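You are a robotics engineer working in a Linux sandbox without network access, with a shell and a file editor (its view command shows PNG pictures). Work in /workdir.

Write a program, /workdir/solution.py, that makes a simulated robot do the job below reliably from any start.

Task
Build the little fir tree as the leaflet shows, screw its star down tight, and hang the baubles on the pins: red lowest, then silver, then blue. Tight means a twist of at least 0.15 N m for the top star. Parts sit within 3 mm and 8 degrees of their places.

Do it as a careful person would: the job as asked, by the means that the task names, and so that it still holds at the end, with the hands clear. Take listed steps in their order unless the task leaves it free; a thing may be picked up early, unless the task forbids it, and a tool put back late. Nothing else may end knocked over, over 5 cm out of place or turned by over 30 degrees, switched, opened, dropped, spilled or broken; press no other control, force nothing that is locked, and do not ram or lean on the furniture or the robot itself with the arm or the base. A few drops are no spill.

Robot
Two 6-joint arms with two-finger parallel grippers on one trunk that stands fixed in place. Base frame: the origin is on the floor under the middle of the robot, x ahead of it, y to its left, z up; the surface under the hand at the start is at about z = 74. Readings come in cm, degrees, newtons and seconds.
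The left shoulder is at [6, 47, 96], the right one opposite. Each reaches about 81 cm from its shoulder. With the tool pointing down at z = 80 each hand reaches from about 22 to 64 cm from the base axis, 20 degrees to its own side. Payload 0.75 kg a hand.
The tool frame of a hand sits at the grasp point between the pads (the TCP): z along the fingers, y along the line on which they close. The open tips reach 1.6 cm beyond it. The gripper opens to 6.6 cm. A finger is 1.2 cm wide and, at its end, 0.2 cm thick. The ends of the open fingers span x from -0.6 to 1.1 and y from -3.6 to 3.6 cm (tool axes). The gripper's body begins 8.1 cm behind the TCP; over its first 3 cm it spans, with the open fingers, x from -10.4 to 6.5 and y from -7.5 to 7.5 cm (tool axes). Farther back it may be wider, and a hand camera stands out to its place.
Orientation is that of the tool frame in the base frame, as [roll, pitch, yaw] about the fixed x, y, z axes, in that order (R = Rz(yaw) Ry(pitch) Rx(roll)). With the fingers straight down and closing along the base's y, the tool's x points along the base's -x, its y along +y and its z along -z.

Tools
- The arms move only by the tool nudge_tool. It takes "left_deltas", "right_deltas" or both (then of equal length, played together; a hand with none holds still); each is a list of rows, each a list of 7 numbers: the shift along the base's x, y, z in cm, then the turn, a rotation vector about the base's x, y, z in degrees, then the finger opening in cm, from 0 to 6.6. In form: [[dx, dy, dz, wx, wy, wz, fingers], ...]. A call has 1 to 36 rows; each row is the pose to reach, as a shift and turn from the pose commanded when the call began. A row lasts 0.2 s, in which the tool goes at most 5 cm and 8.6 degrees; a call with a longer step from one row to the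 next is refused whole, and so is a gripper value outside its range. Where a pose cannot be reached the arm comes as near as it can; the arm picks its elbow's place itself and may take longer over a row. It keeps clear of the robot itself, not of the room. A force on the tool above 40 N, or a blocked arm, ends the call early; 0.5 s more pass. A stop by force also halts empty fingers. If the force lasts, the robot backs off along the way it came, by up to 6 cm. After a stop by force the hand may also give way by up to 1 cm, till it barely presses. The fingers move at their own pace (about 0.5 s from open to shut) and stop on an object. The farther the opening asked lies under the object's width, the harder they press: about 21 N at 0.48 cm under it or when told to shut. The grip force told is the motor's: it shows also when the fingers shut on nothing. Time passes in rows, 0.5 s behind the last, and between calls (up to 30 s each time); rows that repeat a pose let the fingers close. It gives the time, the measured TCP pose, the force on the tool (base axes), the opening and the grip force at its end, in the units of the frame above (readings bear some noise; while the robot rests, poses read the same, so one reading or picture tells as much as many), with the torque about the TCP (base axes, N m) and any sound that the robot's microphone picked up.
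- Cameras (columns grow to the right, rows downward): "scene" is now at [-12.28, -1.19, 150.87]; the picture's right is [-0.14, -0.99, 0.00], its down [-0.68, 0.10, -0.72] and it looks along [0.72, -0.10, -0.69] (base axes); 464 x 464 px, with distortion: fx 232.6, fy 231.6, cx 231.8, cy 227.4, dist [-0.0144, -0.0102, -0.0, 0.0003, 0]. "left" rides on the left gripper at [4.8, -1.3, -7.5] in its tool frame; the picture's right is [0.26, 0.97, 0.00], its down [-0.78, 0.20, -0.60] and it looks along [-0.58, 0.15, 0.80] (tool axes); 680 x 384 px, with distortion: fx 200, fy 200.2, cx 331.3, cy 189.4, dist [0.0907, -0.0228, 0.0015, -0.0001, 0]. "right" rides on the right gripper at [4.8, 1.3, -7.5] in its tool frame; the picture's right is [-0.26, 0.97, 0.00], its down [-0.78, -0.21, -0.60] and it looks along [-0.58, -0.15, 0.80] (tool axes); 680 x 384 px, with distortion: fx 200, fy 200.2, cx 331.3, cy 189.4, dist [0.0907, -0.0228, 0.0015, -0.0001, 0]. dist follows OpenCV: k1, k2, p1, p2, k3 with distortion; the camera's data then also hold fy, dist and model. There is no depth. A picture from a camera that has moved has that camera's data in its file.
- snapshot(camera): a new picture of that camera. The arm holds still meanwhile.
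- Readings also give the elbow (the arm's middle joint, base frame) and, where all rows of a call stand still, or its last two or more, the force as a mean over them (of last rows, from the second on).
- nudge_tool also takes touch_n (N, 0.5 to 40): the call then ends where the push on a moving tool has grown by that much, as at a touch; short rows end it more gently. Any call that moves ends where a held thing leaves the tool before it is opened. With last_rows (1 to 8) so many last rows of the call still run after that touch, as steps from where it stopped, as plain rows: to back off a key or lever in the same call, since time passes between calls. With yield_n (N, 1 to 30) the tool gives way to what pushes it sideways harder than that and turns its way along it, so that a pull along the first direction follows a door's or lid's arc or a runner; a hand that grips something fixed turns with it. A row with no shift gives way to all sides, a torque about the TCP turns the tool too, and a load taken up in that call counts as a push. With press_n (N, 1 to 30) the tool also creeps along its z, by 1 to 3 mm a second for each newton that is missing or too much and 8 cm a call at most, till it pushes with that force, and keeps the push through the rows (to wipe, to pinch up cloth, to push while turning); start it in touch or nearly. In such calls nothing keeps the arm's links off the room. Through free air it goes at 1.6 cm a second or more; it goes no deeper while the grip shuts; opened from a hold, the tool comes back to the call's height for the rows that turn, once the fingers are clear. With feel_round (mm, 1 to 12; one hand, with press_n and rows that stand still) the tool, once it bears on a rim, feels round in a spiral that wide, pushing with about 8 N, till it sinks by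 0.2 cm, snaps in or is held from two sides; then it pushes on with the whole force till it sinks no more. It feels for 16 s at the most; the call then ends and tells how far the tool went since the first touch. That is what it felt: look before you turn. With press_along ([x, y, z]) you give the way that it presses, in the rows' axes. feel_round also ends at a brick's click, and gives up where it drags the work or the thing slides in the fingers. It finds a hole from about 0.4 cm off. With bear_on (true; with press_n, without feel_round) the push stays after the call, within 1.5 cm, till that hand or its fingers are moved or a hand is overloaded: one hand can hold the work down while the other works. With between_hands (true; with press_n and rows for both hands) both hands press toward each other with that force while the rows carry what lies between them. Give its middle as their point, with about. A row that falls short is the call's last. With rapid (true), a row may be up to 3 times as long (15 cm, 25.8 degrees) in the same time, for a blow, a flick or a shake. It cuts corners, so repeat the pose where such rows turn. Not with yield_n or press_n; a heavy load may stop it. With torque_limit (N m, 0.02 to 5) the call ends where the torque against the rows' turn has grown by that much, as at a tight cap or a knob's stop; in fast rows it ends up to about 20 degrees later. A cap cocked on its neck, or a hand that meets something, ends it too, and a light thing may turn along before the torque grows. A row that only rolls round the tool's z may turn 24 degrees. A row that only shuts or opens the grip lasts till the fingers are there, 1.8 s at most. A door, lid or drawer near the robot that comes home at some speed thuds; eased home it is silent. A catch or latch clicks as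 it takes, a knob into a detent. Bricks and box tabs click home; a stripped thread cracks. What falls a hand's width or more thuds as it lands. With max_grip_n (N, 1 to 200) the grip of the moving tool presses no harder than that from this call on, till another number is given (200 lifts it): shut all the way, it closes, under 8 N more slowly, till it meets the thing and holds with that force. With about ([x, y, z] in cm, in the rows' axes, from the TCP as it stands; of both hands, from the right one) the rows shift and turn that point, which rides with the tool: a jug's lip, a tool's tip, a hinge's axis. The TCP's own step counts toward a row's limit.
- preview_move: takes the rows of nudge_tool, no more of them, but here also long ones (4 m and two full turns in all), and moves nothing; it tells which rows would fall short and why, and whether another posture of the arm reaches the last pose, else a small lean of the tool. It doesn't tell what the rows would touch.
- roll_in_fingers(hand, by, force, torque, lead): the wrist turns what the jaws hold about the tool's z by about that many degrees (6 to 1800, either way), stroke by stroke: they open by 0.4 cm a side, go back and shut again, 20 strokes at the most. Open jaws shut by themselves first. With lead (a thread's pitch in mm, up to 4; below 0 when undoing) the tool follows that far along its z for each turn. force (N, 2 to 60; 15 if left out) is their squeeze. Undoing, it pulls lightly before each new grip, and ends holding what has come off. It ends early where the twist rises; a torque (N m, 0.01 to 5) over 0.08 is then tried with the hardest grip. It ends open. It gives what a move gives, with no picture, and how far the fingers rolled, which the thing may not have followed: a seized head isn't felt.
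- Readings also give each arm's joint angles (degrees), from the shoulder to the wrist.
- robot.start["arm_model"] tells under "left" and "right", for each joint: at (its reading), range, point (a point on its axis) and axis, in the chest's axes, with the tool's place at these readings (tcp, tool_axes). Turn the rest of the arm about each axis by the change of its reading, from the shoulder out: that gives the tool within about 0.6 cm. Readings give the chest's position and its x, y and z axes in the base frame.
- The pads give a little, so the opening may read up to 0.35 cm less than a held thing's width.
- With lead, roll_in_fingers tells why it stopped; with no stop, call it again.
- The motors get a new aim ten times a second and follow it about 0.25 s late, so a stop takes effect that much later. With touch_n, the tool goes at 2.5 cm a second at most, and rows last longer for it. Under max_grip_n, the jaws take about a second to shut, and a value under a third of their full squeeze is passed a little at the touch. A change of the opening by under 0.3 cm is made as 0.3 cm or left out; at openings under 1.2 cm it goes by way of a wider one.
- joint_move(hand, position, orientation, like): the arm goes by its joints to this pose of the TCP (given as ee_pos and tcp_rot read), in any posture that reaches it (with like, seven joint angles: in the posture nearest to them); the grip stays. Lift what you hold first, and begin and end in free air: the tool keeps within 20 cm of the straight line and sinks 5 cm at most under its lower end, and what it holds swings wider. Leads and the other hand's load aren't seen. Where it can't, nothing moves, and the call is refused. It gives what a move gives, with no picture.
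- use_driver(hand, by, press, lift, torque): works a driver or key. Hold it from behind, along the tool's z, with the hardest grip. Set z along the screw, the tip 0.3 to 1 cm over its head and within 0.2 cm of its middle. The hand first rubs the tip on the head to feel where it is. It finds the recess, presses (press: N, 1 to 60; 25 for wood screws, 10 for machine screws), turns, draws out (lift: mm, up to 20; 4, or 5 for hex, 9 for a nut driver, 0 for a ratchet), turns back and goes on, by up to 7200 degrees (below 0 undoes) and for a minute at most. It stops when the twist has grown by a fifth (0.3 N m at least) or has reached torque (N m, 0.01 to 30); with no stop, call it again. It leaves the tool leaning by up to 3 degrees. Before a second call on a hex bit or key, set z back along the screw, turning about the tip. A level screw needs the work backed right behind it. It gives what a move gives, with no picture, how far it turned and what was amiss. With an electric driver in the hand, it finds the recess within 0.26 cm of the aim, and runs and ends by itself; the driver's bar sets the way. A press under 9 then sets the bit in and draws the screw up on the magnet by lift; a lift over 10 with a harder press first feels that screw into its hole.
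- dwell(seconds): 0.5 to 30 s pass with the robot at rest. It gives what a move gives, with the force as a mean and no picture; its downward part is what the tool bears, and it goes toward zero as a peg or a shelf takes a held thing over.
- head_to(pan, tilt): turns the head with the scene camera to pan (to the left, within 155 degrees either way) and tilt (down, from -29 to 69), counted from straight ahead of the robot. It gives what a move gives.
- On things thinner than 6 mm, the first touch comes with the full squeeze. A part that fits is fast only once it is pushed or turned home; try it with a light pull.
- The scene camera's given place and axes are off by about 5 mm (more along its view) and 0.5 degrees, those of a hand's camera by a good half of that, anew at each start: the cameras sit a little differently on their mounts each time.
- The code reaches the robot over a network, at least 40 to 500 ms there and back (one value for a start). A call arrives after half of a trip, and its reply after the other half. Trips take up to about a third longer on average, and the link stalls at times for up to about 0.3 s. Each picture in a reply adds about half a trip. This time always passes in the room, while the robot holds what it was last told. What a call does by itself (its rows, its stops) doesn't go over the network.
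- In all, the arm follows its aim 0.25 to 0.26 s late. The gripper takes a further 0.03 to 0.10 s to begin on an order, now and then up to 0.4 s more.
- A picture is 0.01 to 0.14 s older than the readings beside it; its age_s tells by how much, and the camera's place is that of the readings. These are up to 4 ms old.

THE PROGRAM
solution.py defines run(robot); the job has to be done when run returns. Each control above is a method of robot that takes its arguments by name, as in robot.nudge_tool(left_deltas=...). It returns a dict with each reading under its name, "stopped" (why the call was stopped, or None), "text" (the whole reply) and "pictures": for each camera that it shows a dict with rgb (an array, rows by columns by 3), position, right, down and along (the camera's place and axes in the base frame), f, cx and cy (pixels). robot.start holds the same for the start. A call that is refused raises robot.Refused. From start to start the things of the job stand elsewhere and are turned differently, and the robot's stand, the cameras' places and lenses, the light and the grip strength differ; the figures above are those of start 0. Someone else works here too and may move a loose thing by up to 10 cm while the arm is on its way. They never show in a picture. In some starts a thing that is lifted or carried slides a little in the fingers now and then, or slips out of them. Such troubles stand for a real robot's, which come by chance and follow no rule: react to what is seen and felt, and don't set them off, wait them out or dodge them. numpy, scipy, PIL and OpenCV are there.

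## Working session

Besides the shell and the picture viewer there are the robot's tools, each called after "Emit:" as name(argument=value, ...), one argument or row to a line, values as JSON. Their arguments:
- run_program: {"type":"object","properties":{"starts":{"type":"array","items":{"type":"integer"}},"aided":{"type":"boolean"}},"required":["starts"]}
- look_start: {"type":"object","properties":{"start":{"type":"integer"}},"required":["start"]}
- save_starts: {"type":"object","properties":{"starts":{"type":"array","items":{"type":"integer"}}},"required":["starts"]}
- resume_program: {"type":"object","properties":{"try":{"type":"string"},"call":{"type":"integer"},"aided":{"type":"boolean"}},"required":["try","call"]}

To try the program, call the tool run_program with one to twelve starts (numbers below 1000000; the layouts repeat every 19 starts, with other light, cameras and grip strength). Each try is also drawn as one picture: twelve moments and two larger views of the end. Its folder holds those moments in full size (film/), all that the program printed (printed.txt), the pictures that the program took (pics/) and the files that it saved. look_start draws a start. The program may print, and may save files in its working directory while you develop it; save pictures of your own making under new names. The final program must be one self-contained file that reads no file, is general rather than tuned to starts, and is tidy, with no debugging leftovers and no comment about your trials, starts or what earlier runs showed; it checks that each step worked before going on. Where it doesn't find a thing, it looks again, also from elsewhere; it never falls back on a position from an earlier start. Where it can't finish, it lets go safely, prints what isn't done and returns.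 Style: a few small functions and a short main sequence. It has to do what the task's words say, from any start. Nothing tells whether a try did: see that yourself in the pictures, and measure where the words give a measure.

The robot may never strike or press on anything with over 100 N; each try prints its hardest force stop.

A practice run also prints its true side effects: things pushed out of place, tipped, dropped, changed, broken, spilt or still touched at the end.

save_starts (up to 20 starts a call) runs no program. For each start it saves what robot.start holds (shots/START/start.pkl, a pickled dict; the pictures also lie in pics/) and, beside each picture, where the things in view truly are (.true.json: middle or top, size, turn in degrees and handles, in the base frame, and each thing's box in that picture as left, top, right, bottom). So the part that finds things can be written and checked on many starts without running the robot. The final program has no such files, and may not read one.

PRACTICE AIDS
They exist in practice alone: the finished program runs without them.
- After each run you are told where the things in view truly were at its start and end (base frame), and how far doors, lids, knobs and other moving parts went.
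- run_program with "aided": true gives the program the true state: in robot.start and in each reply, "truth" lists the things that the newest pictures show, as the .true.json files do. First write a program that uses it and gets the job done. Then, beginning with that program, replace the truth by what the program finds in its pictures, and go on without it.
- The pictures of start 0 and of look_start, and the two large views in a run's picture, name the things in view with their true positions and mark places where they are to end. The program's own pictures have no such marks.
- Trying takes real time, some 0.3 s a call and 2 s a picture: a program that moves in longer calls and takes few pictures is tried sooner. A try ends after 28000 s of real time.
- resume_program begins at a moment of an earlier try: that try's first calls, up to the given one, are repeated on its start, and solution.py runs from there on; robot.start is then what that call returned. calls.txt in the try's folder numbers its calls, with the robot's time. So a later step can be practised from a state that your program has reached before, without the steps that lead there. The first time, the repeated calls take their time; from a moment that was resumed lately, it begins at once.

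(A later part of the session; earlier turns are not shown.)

```bash
cd /workdir; ls; ls w; wc -l solution.py w/src/*.py; cat w/build.sh; cat w/sum.sh; cat w/simall.sh; tail -30 w/sim.py
```

```text
__pycache__
pics
runs
shots
solution.py
start0
w
a.png
ba.py
ba_010_start1.pkl
ba_010_start3.pkl
ba_010_start8.pkl
boards.pkl
body.pkl
build.sh
c1.py
c2.py
c3.py
c4.py
cal.py
clean_033.py
db.py
design.py
dev.py
e1.py
e2.py
e3.py
e4.py
ed.py
fitm.py
fitm2.py
fitpar.py
found0.pkl
found1.pkl
found10.pkl
found11.pkl
found12.pkl
found13.pkl
found14.pkl
found15.pkl
found16.pkl
found17.pkl
found18.pkl
found2.pkl
found3.pkl
found4.pkl
found5.pkl
found6.pkl
found7.pkl
found8.pkl
found9.pkl
k1.py
k10.py
k2.py
k3.py
k4.py
k5.py
k6.py
k7.py
k8.py
k9.py
lib0.py
log.py
mask.png
mkcal.py
mkdev.py
models0.py
o1.txt
o2.txt
p1.py
r1.png
r2.png
rigid.pkl
rings1.pkl
rings2.pkl
sheet.py
sim.py
simall.sh
solution_028.py
src
src_026
src_027
src_028
stars.pkl
sum.sh
t.py
t10.py
t11.py
t12.py
t13.py
t14.py
t15.py
t16.py
t2.py
t20.py
t21.py
t22.py
t23.py
t24.py
t25.py
t26.py
t27.py
t28.py
t3.py
t30.py
t31.py
t32.py
t33.py
t34.py
t35.py
t4.py
t40.py
t5.py
t6.py
t7.py
t8.py
t9.py
tiles.py
tl.py
truth.py
truth_rings1.pkl
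truth_rings2.pkl
x1.py
x2.py
x3.py
x4.py
x5.py
x6.py
x7.py
x8.py
  2317 solution.py
   299 w/src/10_core.py
    67 w/src/15_room.py
   183 w/src/20_view.py
   150 w/src/30_shapes.py
   136 w/src/40_kinds.py
   140 w/src/45_find.py
   132 w/src/50_world.py
   293 w/src/60_plans.py
   395 w/src/70_moves.py
   403 w/src/80_job.py
  4515 total
#!/bin/bash
# usage: build.sh tail.py  -> solution.py
cd /workdir; cat w/src/*.py "$@" > solution.py; python -m py_compile solution.py && wc -l solution.py
#!/bin/bash
# summary of runs: troubles only
for d in /workdir/runs/$1*; do echo "== $(basename $d) $(grep MARK $d/log.txt | tail -1)"; grep -E "PRINT|!!|WIGGLES|Error|False" $d/log.txt | cut -c1-${2:-130} | head -${3:-16}; done
#!/bin/bash
export OMP_NUM_THREADS=1 OPENBLAS_NUM_THREADS=1; cd /workdir
for s in "$@"; do rm -rf /tmp/s$s; done
echo "$@" | tr ' ' '\n' | xargs -P2 -I{} python w/sim.py {} >/dev/null
for s in "$@"; do echo "== $s: handovers $(grep -c handover /tmp/s$s/log.txt) $(grep MARK /tmp/s$s/log.txt | tail -1 | cut -d' ' -f1,2,4-)"; grep "PRINT\|Error" /tmp/s$s/log.txt | grep -v "is built" | cut -c1-110 | head -4; done
    def nudge_tool(s,left_deltas=None,right_deltas=None,**k):
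        side='left' if left_deltas else 'right'; rows=left_deltas or right_deltas; s.t+=.2*len(rows)+.8; s.r[side+'_grip_width']=rows[-1][6] or s.r[side+'_grip_width']-(1.3 if s.r[side+'_grip_width']!=getattr(s,'w'+side,0) else 0)
        if not rows[-1][6]: setattr(s,'w'+side,s.r[side+'_grip_width'])
        return s.set(side,moved(s.pose(side),rows[-1][:6]))
    def snapshot(s,camera):
        if camera=='scene': return ST
        a=LOG.room.arms[camera=='right']; p=dict(ST['pictures'][camera]); T=a.reading@a.given_mount; s.t+=.4
        p.update(position=place(T),right=T[:3,0],down=T[:3,1],along=T[:3,2]); return dict(s.r,pictures={camera:p})
fit=lambda shape,pose,*a,**k:pose
settle=lambda kind,poses,*a:poses[0]
merit=lambda *a:.7
calibrate=lambda *a:0
Arm.command=lambda s,q,t:q
def map_furniture(room,views):
    k=known_room(room.robot,s); LOG.room=room; room.steps,room.solids,room.front=k.steps,k.solids,k.front; room.known=k.parts[1:]
def add_found(room,*a): room.parts[1:]=room.known
_ev=evidence
evidence=lambda shape,poses,views,blur=0:(_ev(shape,poses,views,blur)[0]*0+.7,1)
refit_tree=lambda *a:True
refit_held=lambda *a:True
tile=lambda *a:0
spot_pot=lambda room,f=spot_pot:place(room.stand.pose) if getattr(LOG,"steps",0) else f(room)
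best_of=lambda shape,poses,*a:poses.reshape(-1,4,4)[length(poses.reshape(-1,4,4)-LOG.room.stand.pose).sum(-1).argmin()]
screw=lambda *a:0
refit_pin=lambda *a:True
LOG.score=0
search=lambda kind,pose,*a:pose
staining=lambda sp,poses,v:.7
find_ring=lambda k,p,v:p
run(Rob())
```

```bash
cd /workdir; cat w/log.py; cat w/x4.py
```

```text
import time,traceback,pickle,warnings
warnings.simplefilter('ignore')
np.set_printoptions(precision=2, suppress=True, linewidth=200)
class LOG: f=None; n=0; t=0; calls=0; room=None; truth=None; tiles=[]; tc=[]; sheets=0
def log(*a):
    if not LOG.f: LOG.f=open('log.txt','w')
    builtins.print(f'{LOG.calls} {LOG.t:.0f}s',*a,file=LOG.f,flush=True)
def _virtual(v,centre,half,n=200):
    z=unit(centre-v.eye); x=unit(v.pose[:3,0]-z*(v.pose[:3,0]@z)); y=np.cross(z,x); d=length(centre-v.eye)
    g=(np.arange(n)+.5)/n*2*half-half; P=centre+g[None,:,None]*x+g[:,None,None]*y
    uv=v.project(P).astype(np.float32); im=cv2.remap(v.rgb,uv[...,0],uv[...,1],cv2.INTER_CUBIC)
    def pr(p):
        q=p-v.eye; s=d/(q@z); return (np.stack([q@x*s,q@y*s],-1)+half)/(2*half)*n-.5
    return im,pr
def tile(v,items,centre,half,label):
    im,pr=_virtual(v,centre,half)
    for shape,pose in items:
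        p,_,_,w=outline(shape,pose,v.eye)
        for u in pr(p[w>0]):
            if np.all(abs(u)<5000): cv2.circle(im,(int(round(u[0]*8)),int(round(u[1]*8))),6,(255,0,255),-1,cv2.LINE_AA,3)
    cv2.putText(im,f'{LOG.calls} {label}',(2,12),0,.4,(255,255,0)); LOG.tiles.append(im); LOG.tc.append(LOG.calls)
def dump():
    if LOG.tiles: np.savez_compressed('tiles.npz',c=LOG.tc,t=np.array([cv2.imencode('.jpg',t)[1] for t in LOG.tiles],object))
def state():
    room=LOG.room; idx=lambda b: None if b is None else 'stand' if b is room.stand else b.side
    return dict(call=LOG.calls,start=getattr(LOG,'start',None) or {k:room.robot.start[k] if k!='pictures' else {c:{a:b for a,b in p.items() if a!='rgb'} for c,p in room.robot.start[k].items()} for k in ('arm_model','chest position','pictures')},parts=[(p.kind.name,idx(p.base),p.seat) for p in room.parts],front=room.front,steps=[h.hull.points for h in room.steps],solids=[h.hull.points for h in room.solids],
      arms=[{k:getattr(a,k) for k in ('gains','offsets','mount','given_mount','level','aim','goal','exact','opening')} for a in room.arms])
STATES=[]
def mark(name): STATES.append((name,state())); log('MARK',name,'cpu %.0f'%time.process_time()); dump(); pickle.dump(STATES,open('states.pkl','wb'))
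def restore(robot,S):
    class R: start=dict(robot.start,**S['start'])
    R.start['pictures']={c:dict(p) for c,p in S['start']['pictures'].items()}
    room=Room(R); room.robot=robot; room.front=S['front']; room.steps=[Hull(p) for p in S['steps']]; room.solids=[Hull(p) for p in S['solids']]
    for a,d in zip(room.arms,S['arms']): a.robot=robot; a.__dict__.update(d)
    room.parts=[Part(KINDS[n],T) for n,b,T in S['parts']]; room.stand=[p for p in room.parts if p.kind is STAND][0]
    for p,(n,b,T) in zip(room.parts,S['parts']): p.base={None:None,'stand':room.stand,'left':room.arms[0],'right':room.arms[1]}[b]
    room.stacked=sorted((p for p in room.on(room.stand) if p.kind in STACK),key=lambda p:p.seat[2,3])
    for p in room.parts: p.lay=p.pose
    room.spot=place(room.stand.pose)
    LOG.room=room; LOG.calls=S['call']; LOG.start=S['start']; return room
KINDS={k.name:k for k in KIT+[STAND]}
class Spy:
    def __init__(s,r): s.r=r; s.start=r.start; s.Refused=r.Refused
    def __getattr__(s,k):
        def f(**kw):
            r=getattr(s.r,k)(**kw); LOG.calls+=1; LOG.t=r.get('time',LOG.t); LOG.last=r
            t=r.get('truth')
            if t: LOG.truth=t.get('things',[]) if isinstance(t,dict) else t
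            txt=[l for l in r['text'].split('\n') if any(w in l.lower() for w in ('sound','heard','thud','click','crack','short'))]
            if r['stopped'] or txt: log('  !!',k,r['stopped'],txt)
            return r
        return f
def spy(name,before=None,after=None):
    f=globals()[name]
    def g(*a,**k):
        b=before(*a,**k) if before else None
        r=f(*a,**k)
        if after: after(r,b,*a,**k)
        return r
    globals()[name]=g
def _refit(r,b,part,views):
    log('refit',part.kind.name,r,'%.2f'%merit(part.kind,part.pose,views),place(part.pose),difference(part.pose,b)); tile(views[-1],[(part.kind.shape,part.pose)],place(part.pose),3+part.kind.reach*.8,'fit')
spy('refit',lambda part,views:part.pose,_refit)
def _held(r,b,part,views):
    log('held',part.kind.name,len(views),'%.2f'%merit(part.kind,part.seat,views),difference(part.seat,b)); tile(views[-1],[(part.kind.shape,part.seat)],place(part.seat),3+part.kind.reach*.3,'held')
spy('refit_held',lambda part,views:part.seat,_held)
def _tree(r,b,room,views):
    log('tree',r,'%.2f'%tree_kind(room).shown(room.stand.pose,views),place(room.stand.pose),'%.1f'%heading(room.stand.pose[:3,0]),difference(room.stand.pose,b)[[0,1,2,5]]); tile(views[-1],[(tree_kind(room).shape,room.stand.pose)],place(room.stand.pose)+15.5*Z,6,'tree')
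spy('refit_tree',lambda room,views:room.stand.pose,_tree)
def _pm(r,b,room,arm,part,target): log('plan',part.kind.name,arm.side,'cost %.2f'%r[1],'pitch %.0f'%(90-angle((part.pose@r[0])[:3,2],-Z)))
spy('plan_move',None,_pm)
def lag(arm): return place(arm.pose) - place(arm.pose_at(arm.goal))
spy('close_on',None,lambda r,b,arm,part,grip:log('closed',part.kind.name,arm.side,arm.width,lag(arm)))
spy('plan_way',None,lambda r,b,room,arm,part,target:log('way cost %.2f'%r[1]))
spy('spot_pot',None,lambda r,b,room:log('pot',r))
spy('sink',lambda *a:LOG.calls,lambda r,b,part,pose,enough:(LOG.calls-b>1 or not r) and log('  WIGGLES',LOG.calls-b-1,r,pose[2,3]-TABLE-part.kind.rise,lag(part.base)))
def _h(r,b,room,target,views): part=target.part; log('height',r and round(r,2),'%.2f'%part.kind.shown(part.pose,views),difference(part.seat,target.seat)); tile(views[-1],[(part.kind.shape,part.pose)],place(part.pose),3,'seat')
spy('height_on_post',None,_h)
def _b(r,b,room,target,views): log('bough',r,'%.2f'%evidence(target.bough.kind.shape[length(carry(target.bough.pose,target.bough.kind.shape[:,:3])-place(target.root))<5],target.bough.pose,views)[0],difference(target.bough.pose,b)); [tile(v,[(target.bough.kind.shape,target.bough.pose)],place(target.root),3,'pin') for v in views]
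spy('refit_pin',lambda room,target,views:target.bough.pose,_b)
def _g(r,b,room,target,views): part=target.part; log('hangs',r,'%.2f'%merit(part.kind,part.pose,views),(inverse(target.root)@part.pose@shift(RING*Z))[:3,3]); tile(views[-1],[(part.kind.shape,part.pose)],place(part.pose)+Z,3.5,'hangs')
spy('hangs',None,_g)
spy('add_found',lambda room,*a:len(room.parts),lambda r,b,room,*a:log('found',len(room.parts),[(p.kind.name,place(p.pose).round(1).tolist()) for p in room.parts[b:]] if b>1 else ''))
_take=Arm.take
def _tk(self,reply): _take(self,reply); self.force=np.array(reply[self.side+'_force'])
Arm.take=_tk
_follow=Arm.follow
def _fol(self,*a,**k):
    _follow(self,*a,**k); LOG.zs=(getattr(LOG,'zs',[])+[(self.pose[2,3],self.force)])[-3:]
Arm.follow=_fol
spy('caught',None,lambda r,b,arm:log('pull',r,'%.2f'%(LOG.zs[0][0]-LOG.zs[1][0]),'f',LOG.zs[1][1]-LOG.zs[0][1]))
def _sq(r,b,room,t,top): T=inverse(t.bough.pose)@t.part.pose; log('square',t.kind.name,r,'x%.2f yaw%.0f'%(abs(T[0,3])-t.bough.kind.reach,wrap(heading(T[:3,0]),180)))
spy('hangs_square',None,_sq)
spy('check_ring',None,lambda r,b,*a:log('ring',r))
spy('hand_over',lambda *a:log('handover'))
def _s(r,b,room,star): log('star height',r[2] and round(r[2],2),'%.2f'%STAR.shown(star.pose,r[1]),place(star.seat)); tile(r[1][-1],[(STAR.shape,star.pose)],place(star.pose)-Z,3.5,'star')
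spy('look_at_star',None,_s)
def _cc(r,b,room,part,views):
    log('cross',r[0].eye-views[0].eye,'%.2f'%part.kind.shown(part.pose,r))
    for v in r: tile(v,[(part.kind.shape,part.pose)],place(part.pose)+part.pose[:3,2]*(part.kind in BAUBLES),3.5,'cross')
spy('cross_check',None,_cc)
spy('let_go',lambda part,target,base:log('let go',part.kind.name,part.base.side,'lag',lag(part.base),'f',part.base.force,place(inverse(target.root)@part.pose@shift(RING*Z)) if hasattr(target,'root') else ''))
spy('screw',lambda *a:LOG.calls,lambda r,b,arm,star:log('screwed',LOG.calls-b,'tq',arm.torque,difference(arm.pose,arm.pose_at(arm.goal))))
spy('turn_tree',lambda room,top,d:heading(room.stand.pose[:3,0]),lambda r,b,room,top,d:d>10 and log('turned by %.0f asked %.0f'%((b-heading(room.stand.pose[:3,0]))%360,d)))
def _att(r,b,room,step,*a,**k):
    LOG.room=room; LOG.steps=getattr(LOG,'steps',0)+1
    if step is not stand_back: mark(f'{LOG.steps}{"" if r else " FAILED"} {step.__name__} {a[0].kind.name if a and hasattr(a[0],"kind") else ""}'.strip())
spy('attempt',lambda room,*a,**k:setattr(LOG,'room',room),_att)
def print(*a): log('PRINT',*a)
import builtins
def guarded(f):
    def run(robot):
        try: f(Spy(robot))
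        except Exception: log(traceback.format_exc()); builtins.print(traceback.format_exc()[-400:])
        dump()
    return run
run=guarded(run)
```

```bash
cd /workdir; grep -q "^caught=" w/sim.py || sed -i 's/^run(Rob())/caught=lambda arm:True\nrun(Rob())/' w/sim.py; head -12 w/sim.py; time w/simall.sh 3 7
```

```text
"kinematic dry run of solution.py (no pictures): catches coding errors"
import sys,pickle,os; os.makedirs('/tmp/s'+sys.argv[1],exist_ok=True); os.chdir('/tmp/s'+sys.argv[1]); exec(compile(open('/workdir/solution.py').read(),'solution.py','exec')); exec(open('/workdir/w/db.py').read())
s=int(sys.argv[1]); ST=pickle.load(open(f'/workdir/shots/{s}/start.pkl','rb'))
class Rob:
    Refused=type('Refused',(Exception,),{})
    def __init__(s): s.start=ST; s.r=dict(ST); s.r['stopped']=None; s.r['text']=''; s.T={}; s.t=0
    def pose(s,side):
        if side not in s.T: T=shift(ST[side+'_ee_pos']); T[:3,:3]=Rotation.from_euler('xyz',ST[side+'_tcp_rot'],degrees=True).as_matrix(); s.T[side]=T
        return s.T[side]
    def set(s,side,T):
        s.T[side]=T; a=LOG.room.arms[side=='right']; q=a.backward(T); T=a.forward(2*q-a.command(q,np.zeros(6)))
        s.r[side+'_ee_pos']=place(T).tolist(); s.r[side+'_tcp_rot']=Rotation.from_matrix(T[:3,:3]).as_euler('xyz',degrees=True).tolist(); s.r['time']=s.t; return dict(s.r)
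== 3: handovers 1 1103 2679s 20 FAILED straighten cpu 109
804 1880s PRINT a red bauble hangs askew
831 1953s PRINT a red bauble hangs askew
857 2019s PRINT a red bauble hangs askew
886 2098s PRINT a red bauble hangs askew
== 7: handovers 1 1121 2721s 20 FAILED straighten cpu 113
824 1938s PRINT a red bauble hangs askew
851 2008s PRINT a red bauble hangs askew
877 2069s PRINT a red bauble hangs askew
907 2155s PRINT a red bauble hangs askew
real	1m54.053s
user	3m35.773s
sys	0m5.793s
```

```bash
cd /workdir; cat w/src/70_moves.py
```

```text
# ------------------------------------------------------------------ moving

def free_path(room, arm, pose):
    """A short joint path to the pose that keeps the hand and its load clear of everything, and the room it has to spare."""
    q, obstacles, options = arm.solve(pose), room.obstacles(arm), []
    lifts = np.outer([0, 5, 10, 16, 24], [0, -1, 0, 0, 0.5, 0])
    swerves = RANDOM.normal(size=(300, 6)) * np.outer(np.linspace(0.3, 1.6, 300), [12, 12, 15, 25, 20, 25])
    for detour in np.r_[lifts, swerves]:
        path = np.r_[[arm.goal], arm.joint_path(q, detour, count=5)]
        poses = arm.pose_at(path)
        gaps = room.gap(arm, poses, max(arm.width, arm.opening), obstacles, loaded=True)
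        gone = np.r_[0, np.cumsum(length(np.diff(place(poses), axis=0)))]
        needed = np.minimum(WIDE, np.minimum(gaps[0] + 0.2 * gone, gaps[-1] + 0.2 * (gone[-1] - gone)) - 0.2)
        slack = np.minimum(path - arm.LOW, arm.HIGH - path).min(-1)
        options.append((min((gaps - needed).min(), slack.min() - min(slack[0] - 0.5, -3)), path))
        if options[-1][0] >= 0:
            break
    return max(options, key=lambda option: option[0])


def travel(room, arm, pose):
    """Takes the hand through free air, by way of its rest if need be."""
    if not arm.exact:
        arm.jump(arm.pose)
    spare, path = free_path(room, arm, pose)
    if spare < -0.6 and pose is not arm.rest:
        park(room, arm)
        spare, path = free_path(room, arm, pose)
    if spare < -1:
        raise Trouble(f'no free way for the {arm.side} arm')
    arm.follow(np.r_[path[1:], path[-1:]])


def park(room, *arms):
    for arm in arms:
        if length(place(arm.pose) - place(arm.rest)) > 2:
            travel(room, arm, arm.rest)


@contextlib.contextmanager
def way_back(arm, pose):
    """Takes the hand straight back to this pose if there is trouble."""
    try:
        yield
    except Trouble:
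        arm.line(pose, step=0.8)
        raise


# ----------------------------------------------------------------- looking

SWEEP = [(57, 33, 88, 40, 110), (55, 26, 88, 85, 120), (25, 21, 88, 45, 120), (36, 20, 89, 30, 115), (37, 42, 88, 35, 120),
         (25, 49, 94, -5, 70), (30, 22, 91, -35, 90), (54, 23, 89, -70, 95), (57, 26, 88, -100, 110), (59, 25, 90, -130, 120),
         (41, 20, 90, -145, 70), (57, 46, 88, -105, 100), (46, 49, 90, -95, 85), (28, 39, 87, -90, 120)]


def glances(room, arm, point, count=2, distance=13.0, rise=55.0):
    """New views of the point from different sides. They also tell how the hand's load sits."""
    views, held = [], []
    for _ in range(count):
        travel(room, arm, plan_look(room, arm, point, distance, rise, views))
        view = arm.look()
        views.append(view.without(carry_balls(arm.pose, room.load(arm))))
        held.append(view.within(arm.pose))
    for part in room.on(arm):
        refit_held(part, held)
    return views


def refit(part, views):
    """Corrects the pose of a loose part; tells whether the views show it about there."""
    pose = fit(part.kind.shape, part.pose, views, (0.5, 0.5, 0.5, 20, 20, 20), reach=0.4)
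    score = merit(part.kind, pose, views)
    if score < SURE:
        score, pose = max((score + 0.05, pose), identify(part.kind, place(part.pose), views), key=lambda guess: guess[0])
    if score > LIKELY:
        part.put(pose, part.base)
    return score > LIKELY


def refit_held(part, views):
    """Corrects how the part sits in the hand, from views that are counted from that hand."""
    by_plate = part.kind is STAR and part.base.width < 2
    if by_plate and len(views) < 3:     # the hand's own camera sees it only edge-on
        return
    roll = 1.5 if by_plate or part.kind in STACK else 15
    kind = replace(BEAD, marks=None) if part.kind is BEAD else part.kind
    part.seat = search(kind, part.seat, views, (0.6, 0.04, 0.6, roll, 15, roll))
    if part.kind in STACK and kind.shown(part.seat, views) < 0.28:
        part.seat = search(kind, part.seat, views, (0.6, 0.04, 0.6, roll, 50, roll))


def cross_check(room, part, views):
    """Corrects how the part sits in the hand with the other hand's views; returns these, made to agree with the holder."""
    holder, anchor = part.base, shift(part.kind.grip.anchor * Z)
    if part.kind not in BAUBLES:
        seen = search(part.kind, part.pose, views, (0.4, 0.4, 0.4, 12, 12, 12))
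        views = [view.within(shift(place(seen @ anchor) - place(part.pose @ anchor))) for view in views]
    both = [holder.look(), *views]
    refit_held(part, [view.within(holder.pose) for view in both])
    if part.kind in BAUBLES:
        pins = [[*ball_[:3], 0.35] for bough in room.stacked for ball_ in bough.balls if ball_[3] < 0.3]
        part.seat = find_ring(part.kind, part.seat, [view.without(np.array(pins)).within(holder.pose) for view in both])
    return views


def second_opinion(room, part, point, rise):
    """The free hand's views of the held part at its work; none if it can't get there."""
    helper, views = part.base.partner, []
    with contextlib.suppress(Trouble):
        views = cross_check(room, part, glances(room, helper, point, rise=rise))
    park(room, helper)
    return views


def tree_kind(room):
    """The tree as it now looks: its bare post, its two topmost parts, and the ends of the boughs below these."""
    covered = max([POT] + [part.seat[2, 3] + part.kind.rise for part in room.on(room.stand)])
    shapes, greens = [STAND.shape[STAND.shape[:, 2] > covered]] + [STAND.blob] * (len(room.stacked) < 4), []
    for part in room.stacked:
        shape, reach = part.kind.shape, part.kind.reach
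        ends = (np.abs(shape[:, 0]) > reach - 3.5) & (shape[:, 2] > -0.3) & (reach > 0)
        shapes.append(posed(shape if part in room.stacked[-2:] else shape[ends], part.seat))
        if reach:
            spots = grid(reach * np.array([-0.7, -0.55, -0.4, 0.4, 0.55, 0.7]), [-0.9, 0.9], [0.4])
            greens.append(marks(carry(part.seat, spots), GREEN))
    return replace(STAND, shape=np.concatenate(shapes), marks=np.concatenate(greens) if greens else None)


def refit_tree(room, views):
    """Corrects the stand's pose; tells whether the views show it within a few centimetres of there."""
    tree, start = tree_kind(room), upright([*place(room.stand.pose)[:2], TABLE], heading(room.stand.pose[:3, 0]))
    shape, spread = tree.shape, (0.4, 0.4, 0.2, 0.1, 0.1, 1.0 if tree.marks is None else 4.0)
    wide = grid(*2 * [np.linspace(-4.2, 4.2, 29)], [0])
    close = grid(*2 * [np.linspace(-0.8, 0.8, 9)], np.linspace(-0.4, 0.4, 5))
    guesses = [start, best_of(shape, shift(wide) @ start, views, 2)]
    if tree.marks is not None:
        turned = (shift(wide)[:, None] @ start @ spin(2, np.arange(-90, 90, 7.5))).reshape(-1, 4, 4)
        greenness = np.concatenate([staining(tree.marks, piece, views) for piece in np.array_split(turned, 10)])
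        guesses.append(settle(tree, turned[np.argsort(-greenness)[:1200]], views, spread))
    poses = np.array([fit(shape, best_of(shape, shift(close) @ guess, views, 1), views, spread, reach=0.25)
                      for guess in guesses])
    scores = tree.shown(poses, views) - 0.02 * length(place(poses) - place(start))
    pose = poses[scores.argmax()]
    if tree.marks is None:
        found = max(scores.max(), evidence(shape[length(shape[:, :2]) < 1.7], pose, views)[0]) > 0.23
    else:
        found = scores.max() > 0.35 and evidence(shape, pose, views)[0] > 0.18
    if found:
        room.stand.put(upright(place(pose), heading(pose[:3, 0])))
    return found


def spot_pot(room):
    """Where the head's camera sees the stand's pot."""
    view = View(room.robot.snapshot(camera='scene')['pictures']['scene'])
    xs = np.arange(18, 70, 0.4)
    points = grid(xs, np.arange(-36, 36, 0.4), [TABLE + POT - 1])
    red = np.nan_to_num(STAND.likeness(tints_at(points, [view], within=200))).reshape(len(xs), -1)
    radii = length(grid(*[0.4 * np.arange(-22, 23)] * 2)).reshape(45, 45)
    score = cv2.filter2D(red, -1, (radii < 6) - 0.5 * ((radii > 7) & (radii < 9)), borderType=cv2.BORDER_CONSTANT)
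    return points[score.argmax()] * [1, 1, 0] + TABLE * Z


def find_tree(room, arm):
    """Finds the stand and its turn wherever it now is."""
    park(room, *room.arms)
    stand = room.stand
    stand.put(upright(spot_pot(room), heading(stand.pose[:3, 0])))
    views = glances(room, arm, place(stand.pose) + (16 if len(room.stacked) > 3 else 12) * Z, 3, 17.0, 40.0)
    if len(room.stacked) < 2:
        refit_tree(room, views)
        shifts = shift(grid(*2 * [np.linspace(-0.2, 0.2, 5)], [0]))
        stand.put(best_of(tree_kind(room).shape, shifts[:, None] @ stand.pose @ spin(2, np.arange(-45, 45)), views, 0))
    if not refit_tree(room, views):
        raise Trouble('the stand is not to be seen')
    return views


def look_at_tree(room, arm, height=POST - 1.5, distance=13.0, rise=35.0):
    """Measures the tree's place with the arm that is to work on it; returns the views."""
    views = glances(room, arm, place(room.stand.pose) + height * Z, 2, distance, rise)
    return views if refit_tree(room, views) else find_tree(room, arm)


def add_found(room, floor, views, least):
    """Looks in the views for all parts that are not known."""
    missing = list(KIT)
    for part in room.parts[1:]:
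        missing.remove(part.kind)
    taken = [*room.obstacles(), *room.mistaken]
    room.parts += [Part(*found) for found in census(missing, floor, views, taken, least)]


def sweep(room, stray=0.0):
    """Views of the whole table, each arm on its own side, from about `stray` off the usual places."""
    views = []
    for arm in room.arms:
        park(room, arm.partner)
        for x, y, z, towards, pitch in SWEEP:
            start = [x, y * arm.sign, z] + stray * RANDOM.uniform([-1, -1, 0], 1)
            poses = shift(start + np.outer(range(12), [-0.5, 1.5 * arm.sign, 0.3])) @ pointing(towards * arm.sign, pitch)
            free = (room.gap(arm, poses, OPEN, room.obstacles(arm)) > WIDE) & (arm.slack(poses) > -3)
            if free.any():
                travel(room, arm, poses[free.argmax()])
                views.append(arm.look())
    return views


def nearer_arm(room, point):
    return room.arms[int(point[1] < place(room.stand.pose)[1] + 3)]


def search_round(room, part):
    """Looks for a part that is not where it should be, round the spot below that place."""
    point = room.floor(place(part.pose)[None])[0]
    room.parts.remove(part)
    arm = nearer_arm(room, point)
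    with contextlib.suppress(Trouble):
        park(room, arm.partner)
        add_found(room, room.floor_near(point, 18), glances(room, arm, point, 5, 21.0, 60.0), LIKELY)


def inspect(room, part):
    """Looks closely at a loose part and its neighbours, and searches round it if it is gone. Returns the arm and its views."""
    point = place(part.pose)
    arm = nearer_arm(room, point)
    park(room, arm.partner)
    views = glances(room, arm, point, distance=13.0 + 0.4 * part.kind.reach)
    if not refit(part, views):
        search_round(room, part)
        room.mistaken.append([*point, 1.5])
        raise Trouble(f'the {part.kind.name} is not where it was')
    for other in room.on(None):
        if other is not part and length(place(other.pose) - point) < 6:
            refit(other, views)
    return arm, views


# ---------------------------------------------------------------- handling

def close_on(arm, part, grip):
    arm.grip(0)
    if abs(arm.width - grip.width + 0.1) > 0.4:
        arm.grip(grip.opening)
        raise Trouble(f'the {arm.side} hand missed the {part.kind.name}')


def take(room, arm, part, grip, grasp, views):
    """Closes the fingers on the part, after a last look from just before it."""
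    grasp = grasp @ shift(grip.dip * Z)
    hover, arm.opening = part.pose @ grasp @ shift(-HOVER * Z), grip.opening
    travel(room, arm, hover)
    views = [*views, arm.look()]
    pose = search(part.kind, part.pose, views, (0.3, 0.3, 0.3, 1.5, 1.5, 1.5))
    if part.kind.shown(pose, views[-1:]) < 0.17:
        raise Trouble(f'the {part.kind.name} is not where it was')
    with way_back(arm, hover):
        arm.line(*backed(pose @ grasp, 1.5, 0), step=0.9)
        close_on(arm, part, grip)
    part.base, part.seat = arm, inverse(grasp)


def feel(arm, part):
    """Looks how the part sits in the hand; tells whether that is as before."""
    before = part.seat
    refit_held(part, [arm.look().within(arm.pose)])
    change = difference(part.seat, before)
    return length(change[:3]) < 0.3 and length(change[3:]) < 6


def pick(room, arm, part, grip, grasp, views):
    try:
        take(room, arm, part, grip, grasp, views)
    except Trouble:
        search_round(room, part)
        raise
    arm.line(shift(5 * Z) @ arm.pose_at(arm.goal), step=1.2)
    feel(arm, part)


def approach(room, part, target):
    """Brings the held part to the start of its way to the target; returns that way."""
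    arm, way = part.base, plan_way(room, part.base, part, target)[0]
    travel(room, arm, shift(unit(place(way[0]) - place(way[1]))) @ way[0] @ inverse(part.seat))
    return way


def present(room, part, target):
    """Approaches the target until the part is seen to sit still in the hand; returns the way there."""
    for _ in range(3):
        way = approach(room, part, target)
        if feel(part.base, part):
            break
    part.base.line(way[0] @ inverse(part.seat), step=0.4)
    return way


def let_go(part, target, base):
    """Opens the fingers and backs off."""
    arm = part.base
    target.part, target.arm, target.grasp = part, arm, inverse(part.seat)
    arm.grip(target.grip.opening)
    part.put(part.pose, base)
    arm.line(*backed(arm.pose_at(arm.goal), 2.5, target.retreat), step=1.2)


def lay_down(room, part):
    target = OnTable(room, part)
    part.base.line(present(room, part, target)[-1] @ inverse(part.seat), step=1.0)
    let_go(part, target, None)


def put_aside(room, part):
    """Moves a loose part to a free spot; tells whether there was room."""
    arm, views = inspect(room, part)
    target = OnTable(room, part)
    grasp = cost_of(plan_move, room, arm, part, target)[0]
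    if grasp is not None:
        pick(room, arm, part, target.grip, grasp, views)
        lay_down(room, part)
    return grasp is not None


def hand_over(room, part, target):
    """Passes the part to the other hand; tells whether there was a way to."""
    giver, taker, first = part.base, part.base.partner, inverse(part.seat)
    park(room, taker)
    try:
        meeting = plan_meeting(room, part, giver, first, plan_second_grasp(room, taker, part, first, target))
    except Trouble:
        return False
    travel(room, giver, meeting @ first)
    views = glances(room, taker, place(part.pose @ shift((part.kind in BAUBLES) * RING * Z)), rise=20.0)
    cross_check(room, part, views)
    take(room, taker, part, target.grip, plan_second_grasp(room, taker, part, inverse(part.seat), target, here=True), views)
    giver.grip(part.kind.grip.opening)
    giver.line(*backed(giver.pose_at(giver.goal), 2, HOVER), step=1.2)
    feel(taker, part)
    return True


def cost_of(plan, *arguments):
    """The result and the cost of a plan; the cost is infinite if there is none."""
    try:
        return plan(*arguments)
    except Trouble:
        return None, np.inf


def pick_for(room, part, target):
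    """Picks a loose part up, if possible with a grasp that suits its target; tells whether there was room."""
    arm, views = inspect(room, part)
    grasp, cost = cost_of(plan_move, room, arm, part, target)
    grip = target.grip
    if cost > 1.8:
        with contextlib.suppress(Trouble):
            grasp, grip = plan_handover(room, arm, part, target), part.kind.grip
    if grasp is not None:
        pick(room, arm, part, grip, grasp, views)
    return grasp is not None


def loose_parts(room, kind):
    """The loose parts of this kind; if none is known, the whole table is searched."""
    parts = [part for part in room.nearest(place(room.stand.pose)) if part.kind is kind]
    if not parts:
        views = sweep(room, stray=4.0)
        room.parts = [part for part in room.parts if part.base or part.kind not in look_alikes(kind)]
        add_found(room, room.floor_near(0 * X, 99), views, POSSIBLE)
        if kind not in [part.kind for part in room.on(None)]:
            room.mistaken = []
        raise Trouble(f'no {kind.name} was in sight')
    return parts


def fetch(room, target):
    """Gets a part for the target into a hand that can take it there."""
    part = room.held()
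    if part and part.kind is not target.kind:
        lay_down(room, part)
    if not room.held():
        parts = loose_parts(room, target.kind)
        part = next((part for part in parts if pick_for(room, part, target)), None)
        if not part:
            any(put_aside(room, other) for other in room.nearest(place(parts[0].pose))[:3])
            raise Trouble(f'there was no room to pick the {target.kind.name} up')
    suits = abs(part.base.width - target.grip.width) < 0.6
    cost = cost_of(plan_way, room, part.base, part, target)[1] if suits else np.inf
    if cost > 1.8 and not hand_over(room, part, target) and cost == np.inf:
        raise Trouble(f'the {part.kind.name} sits badly in the hand')
    park(room, part.base.partner)
    return part
```

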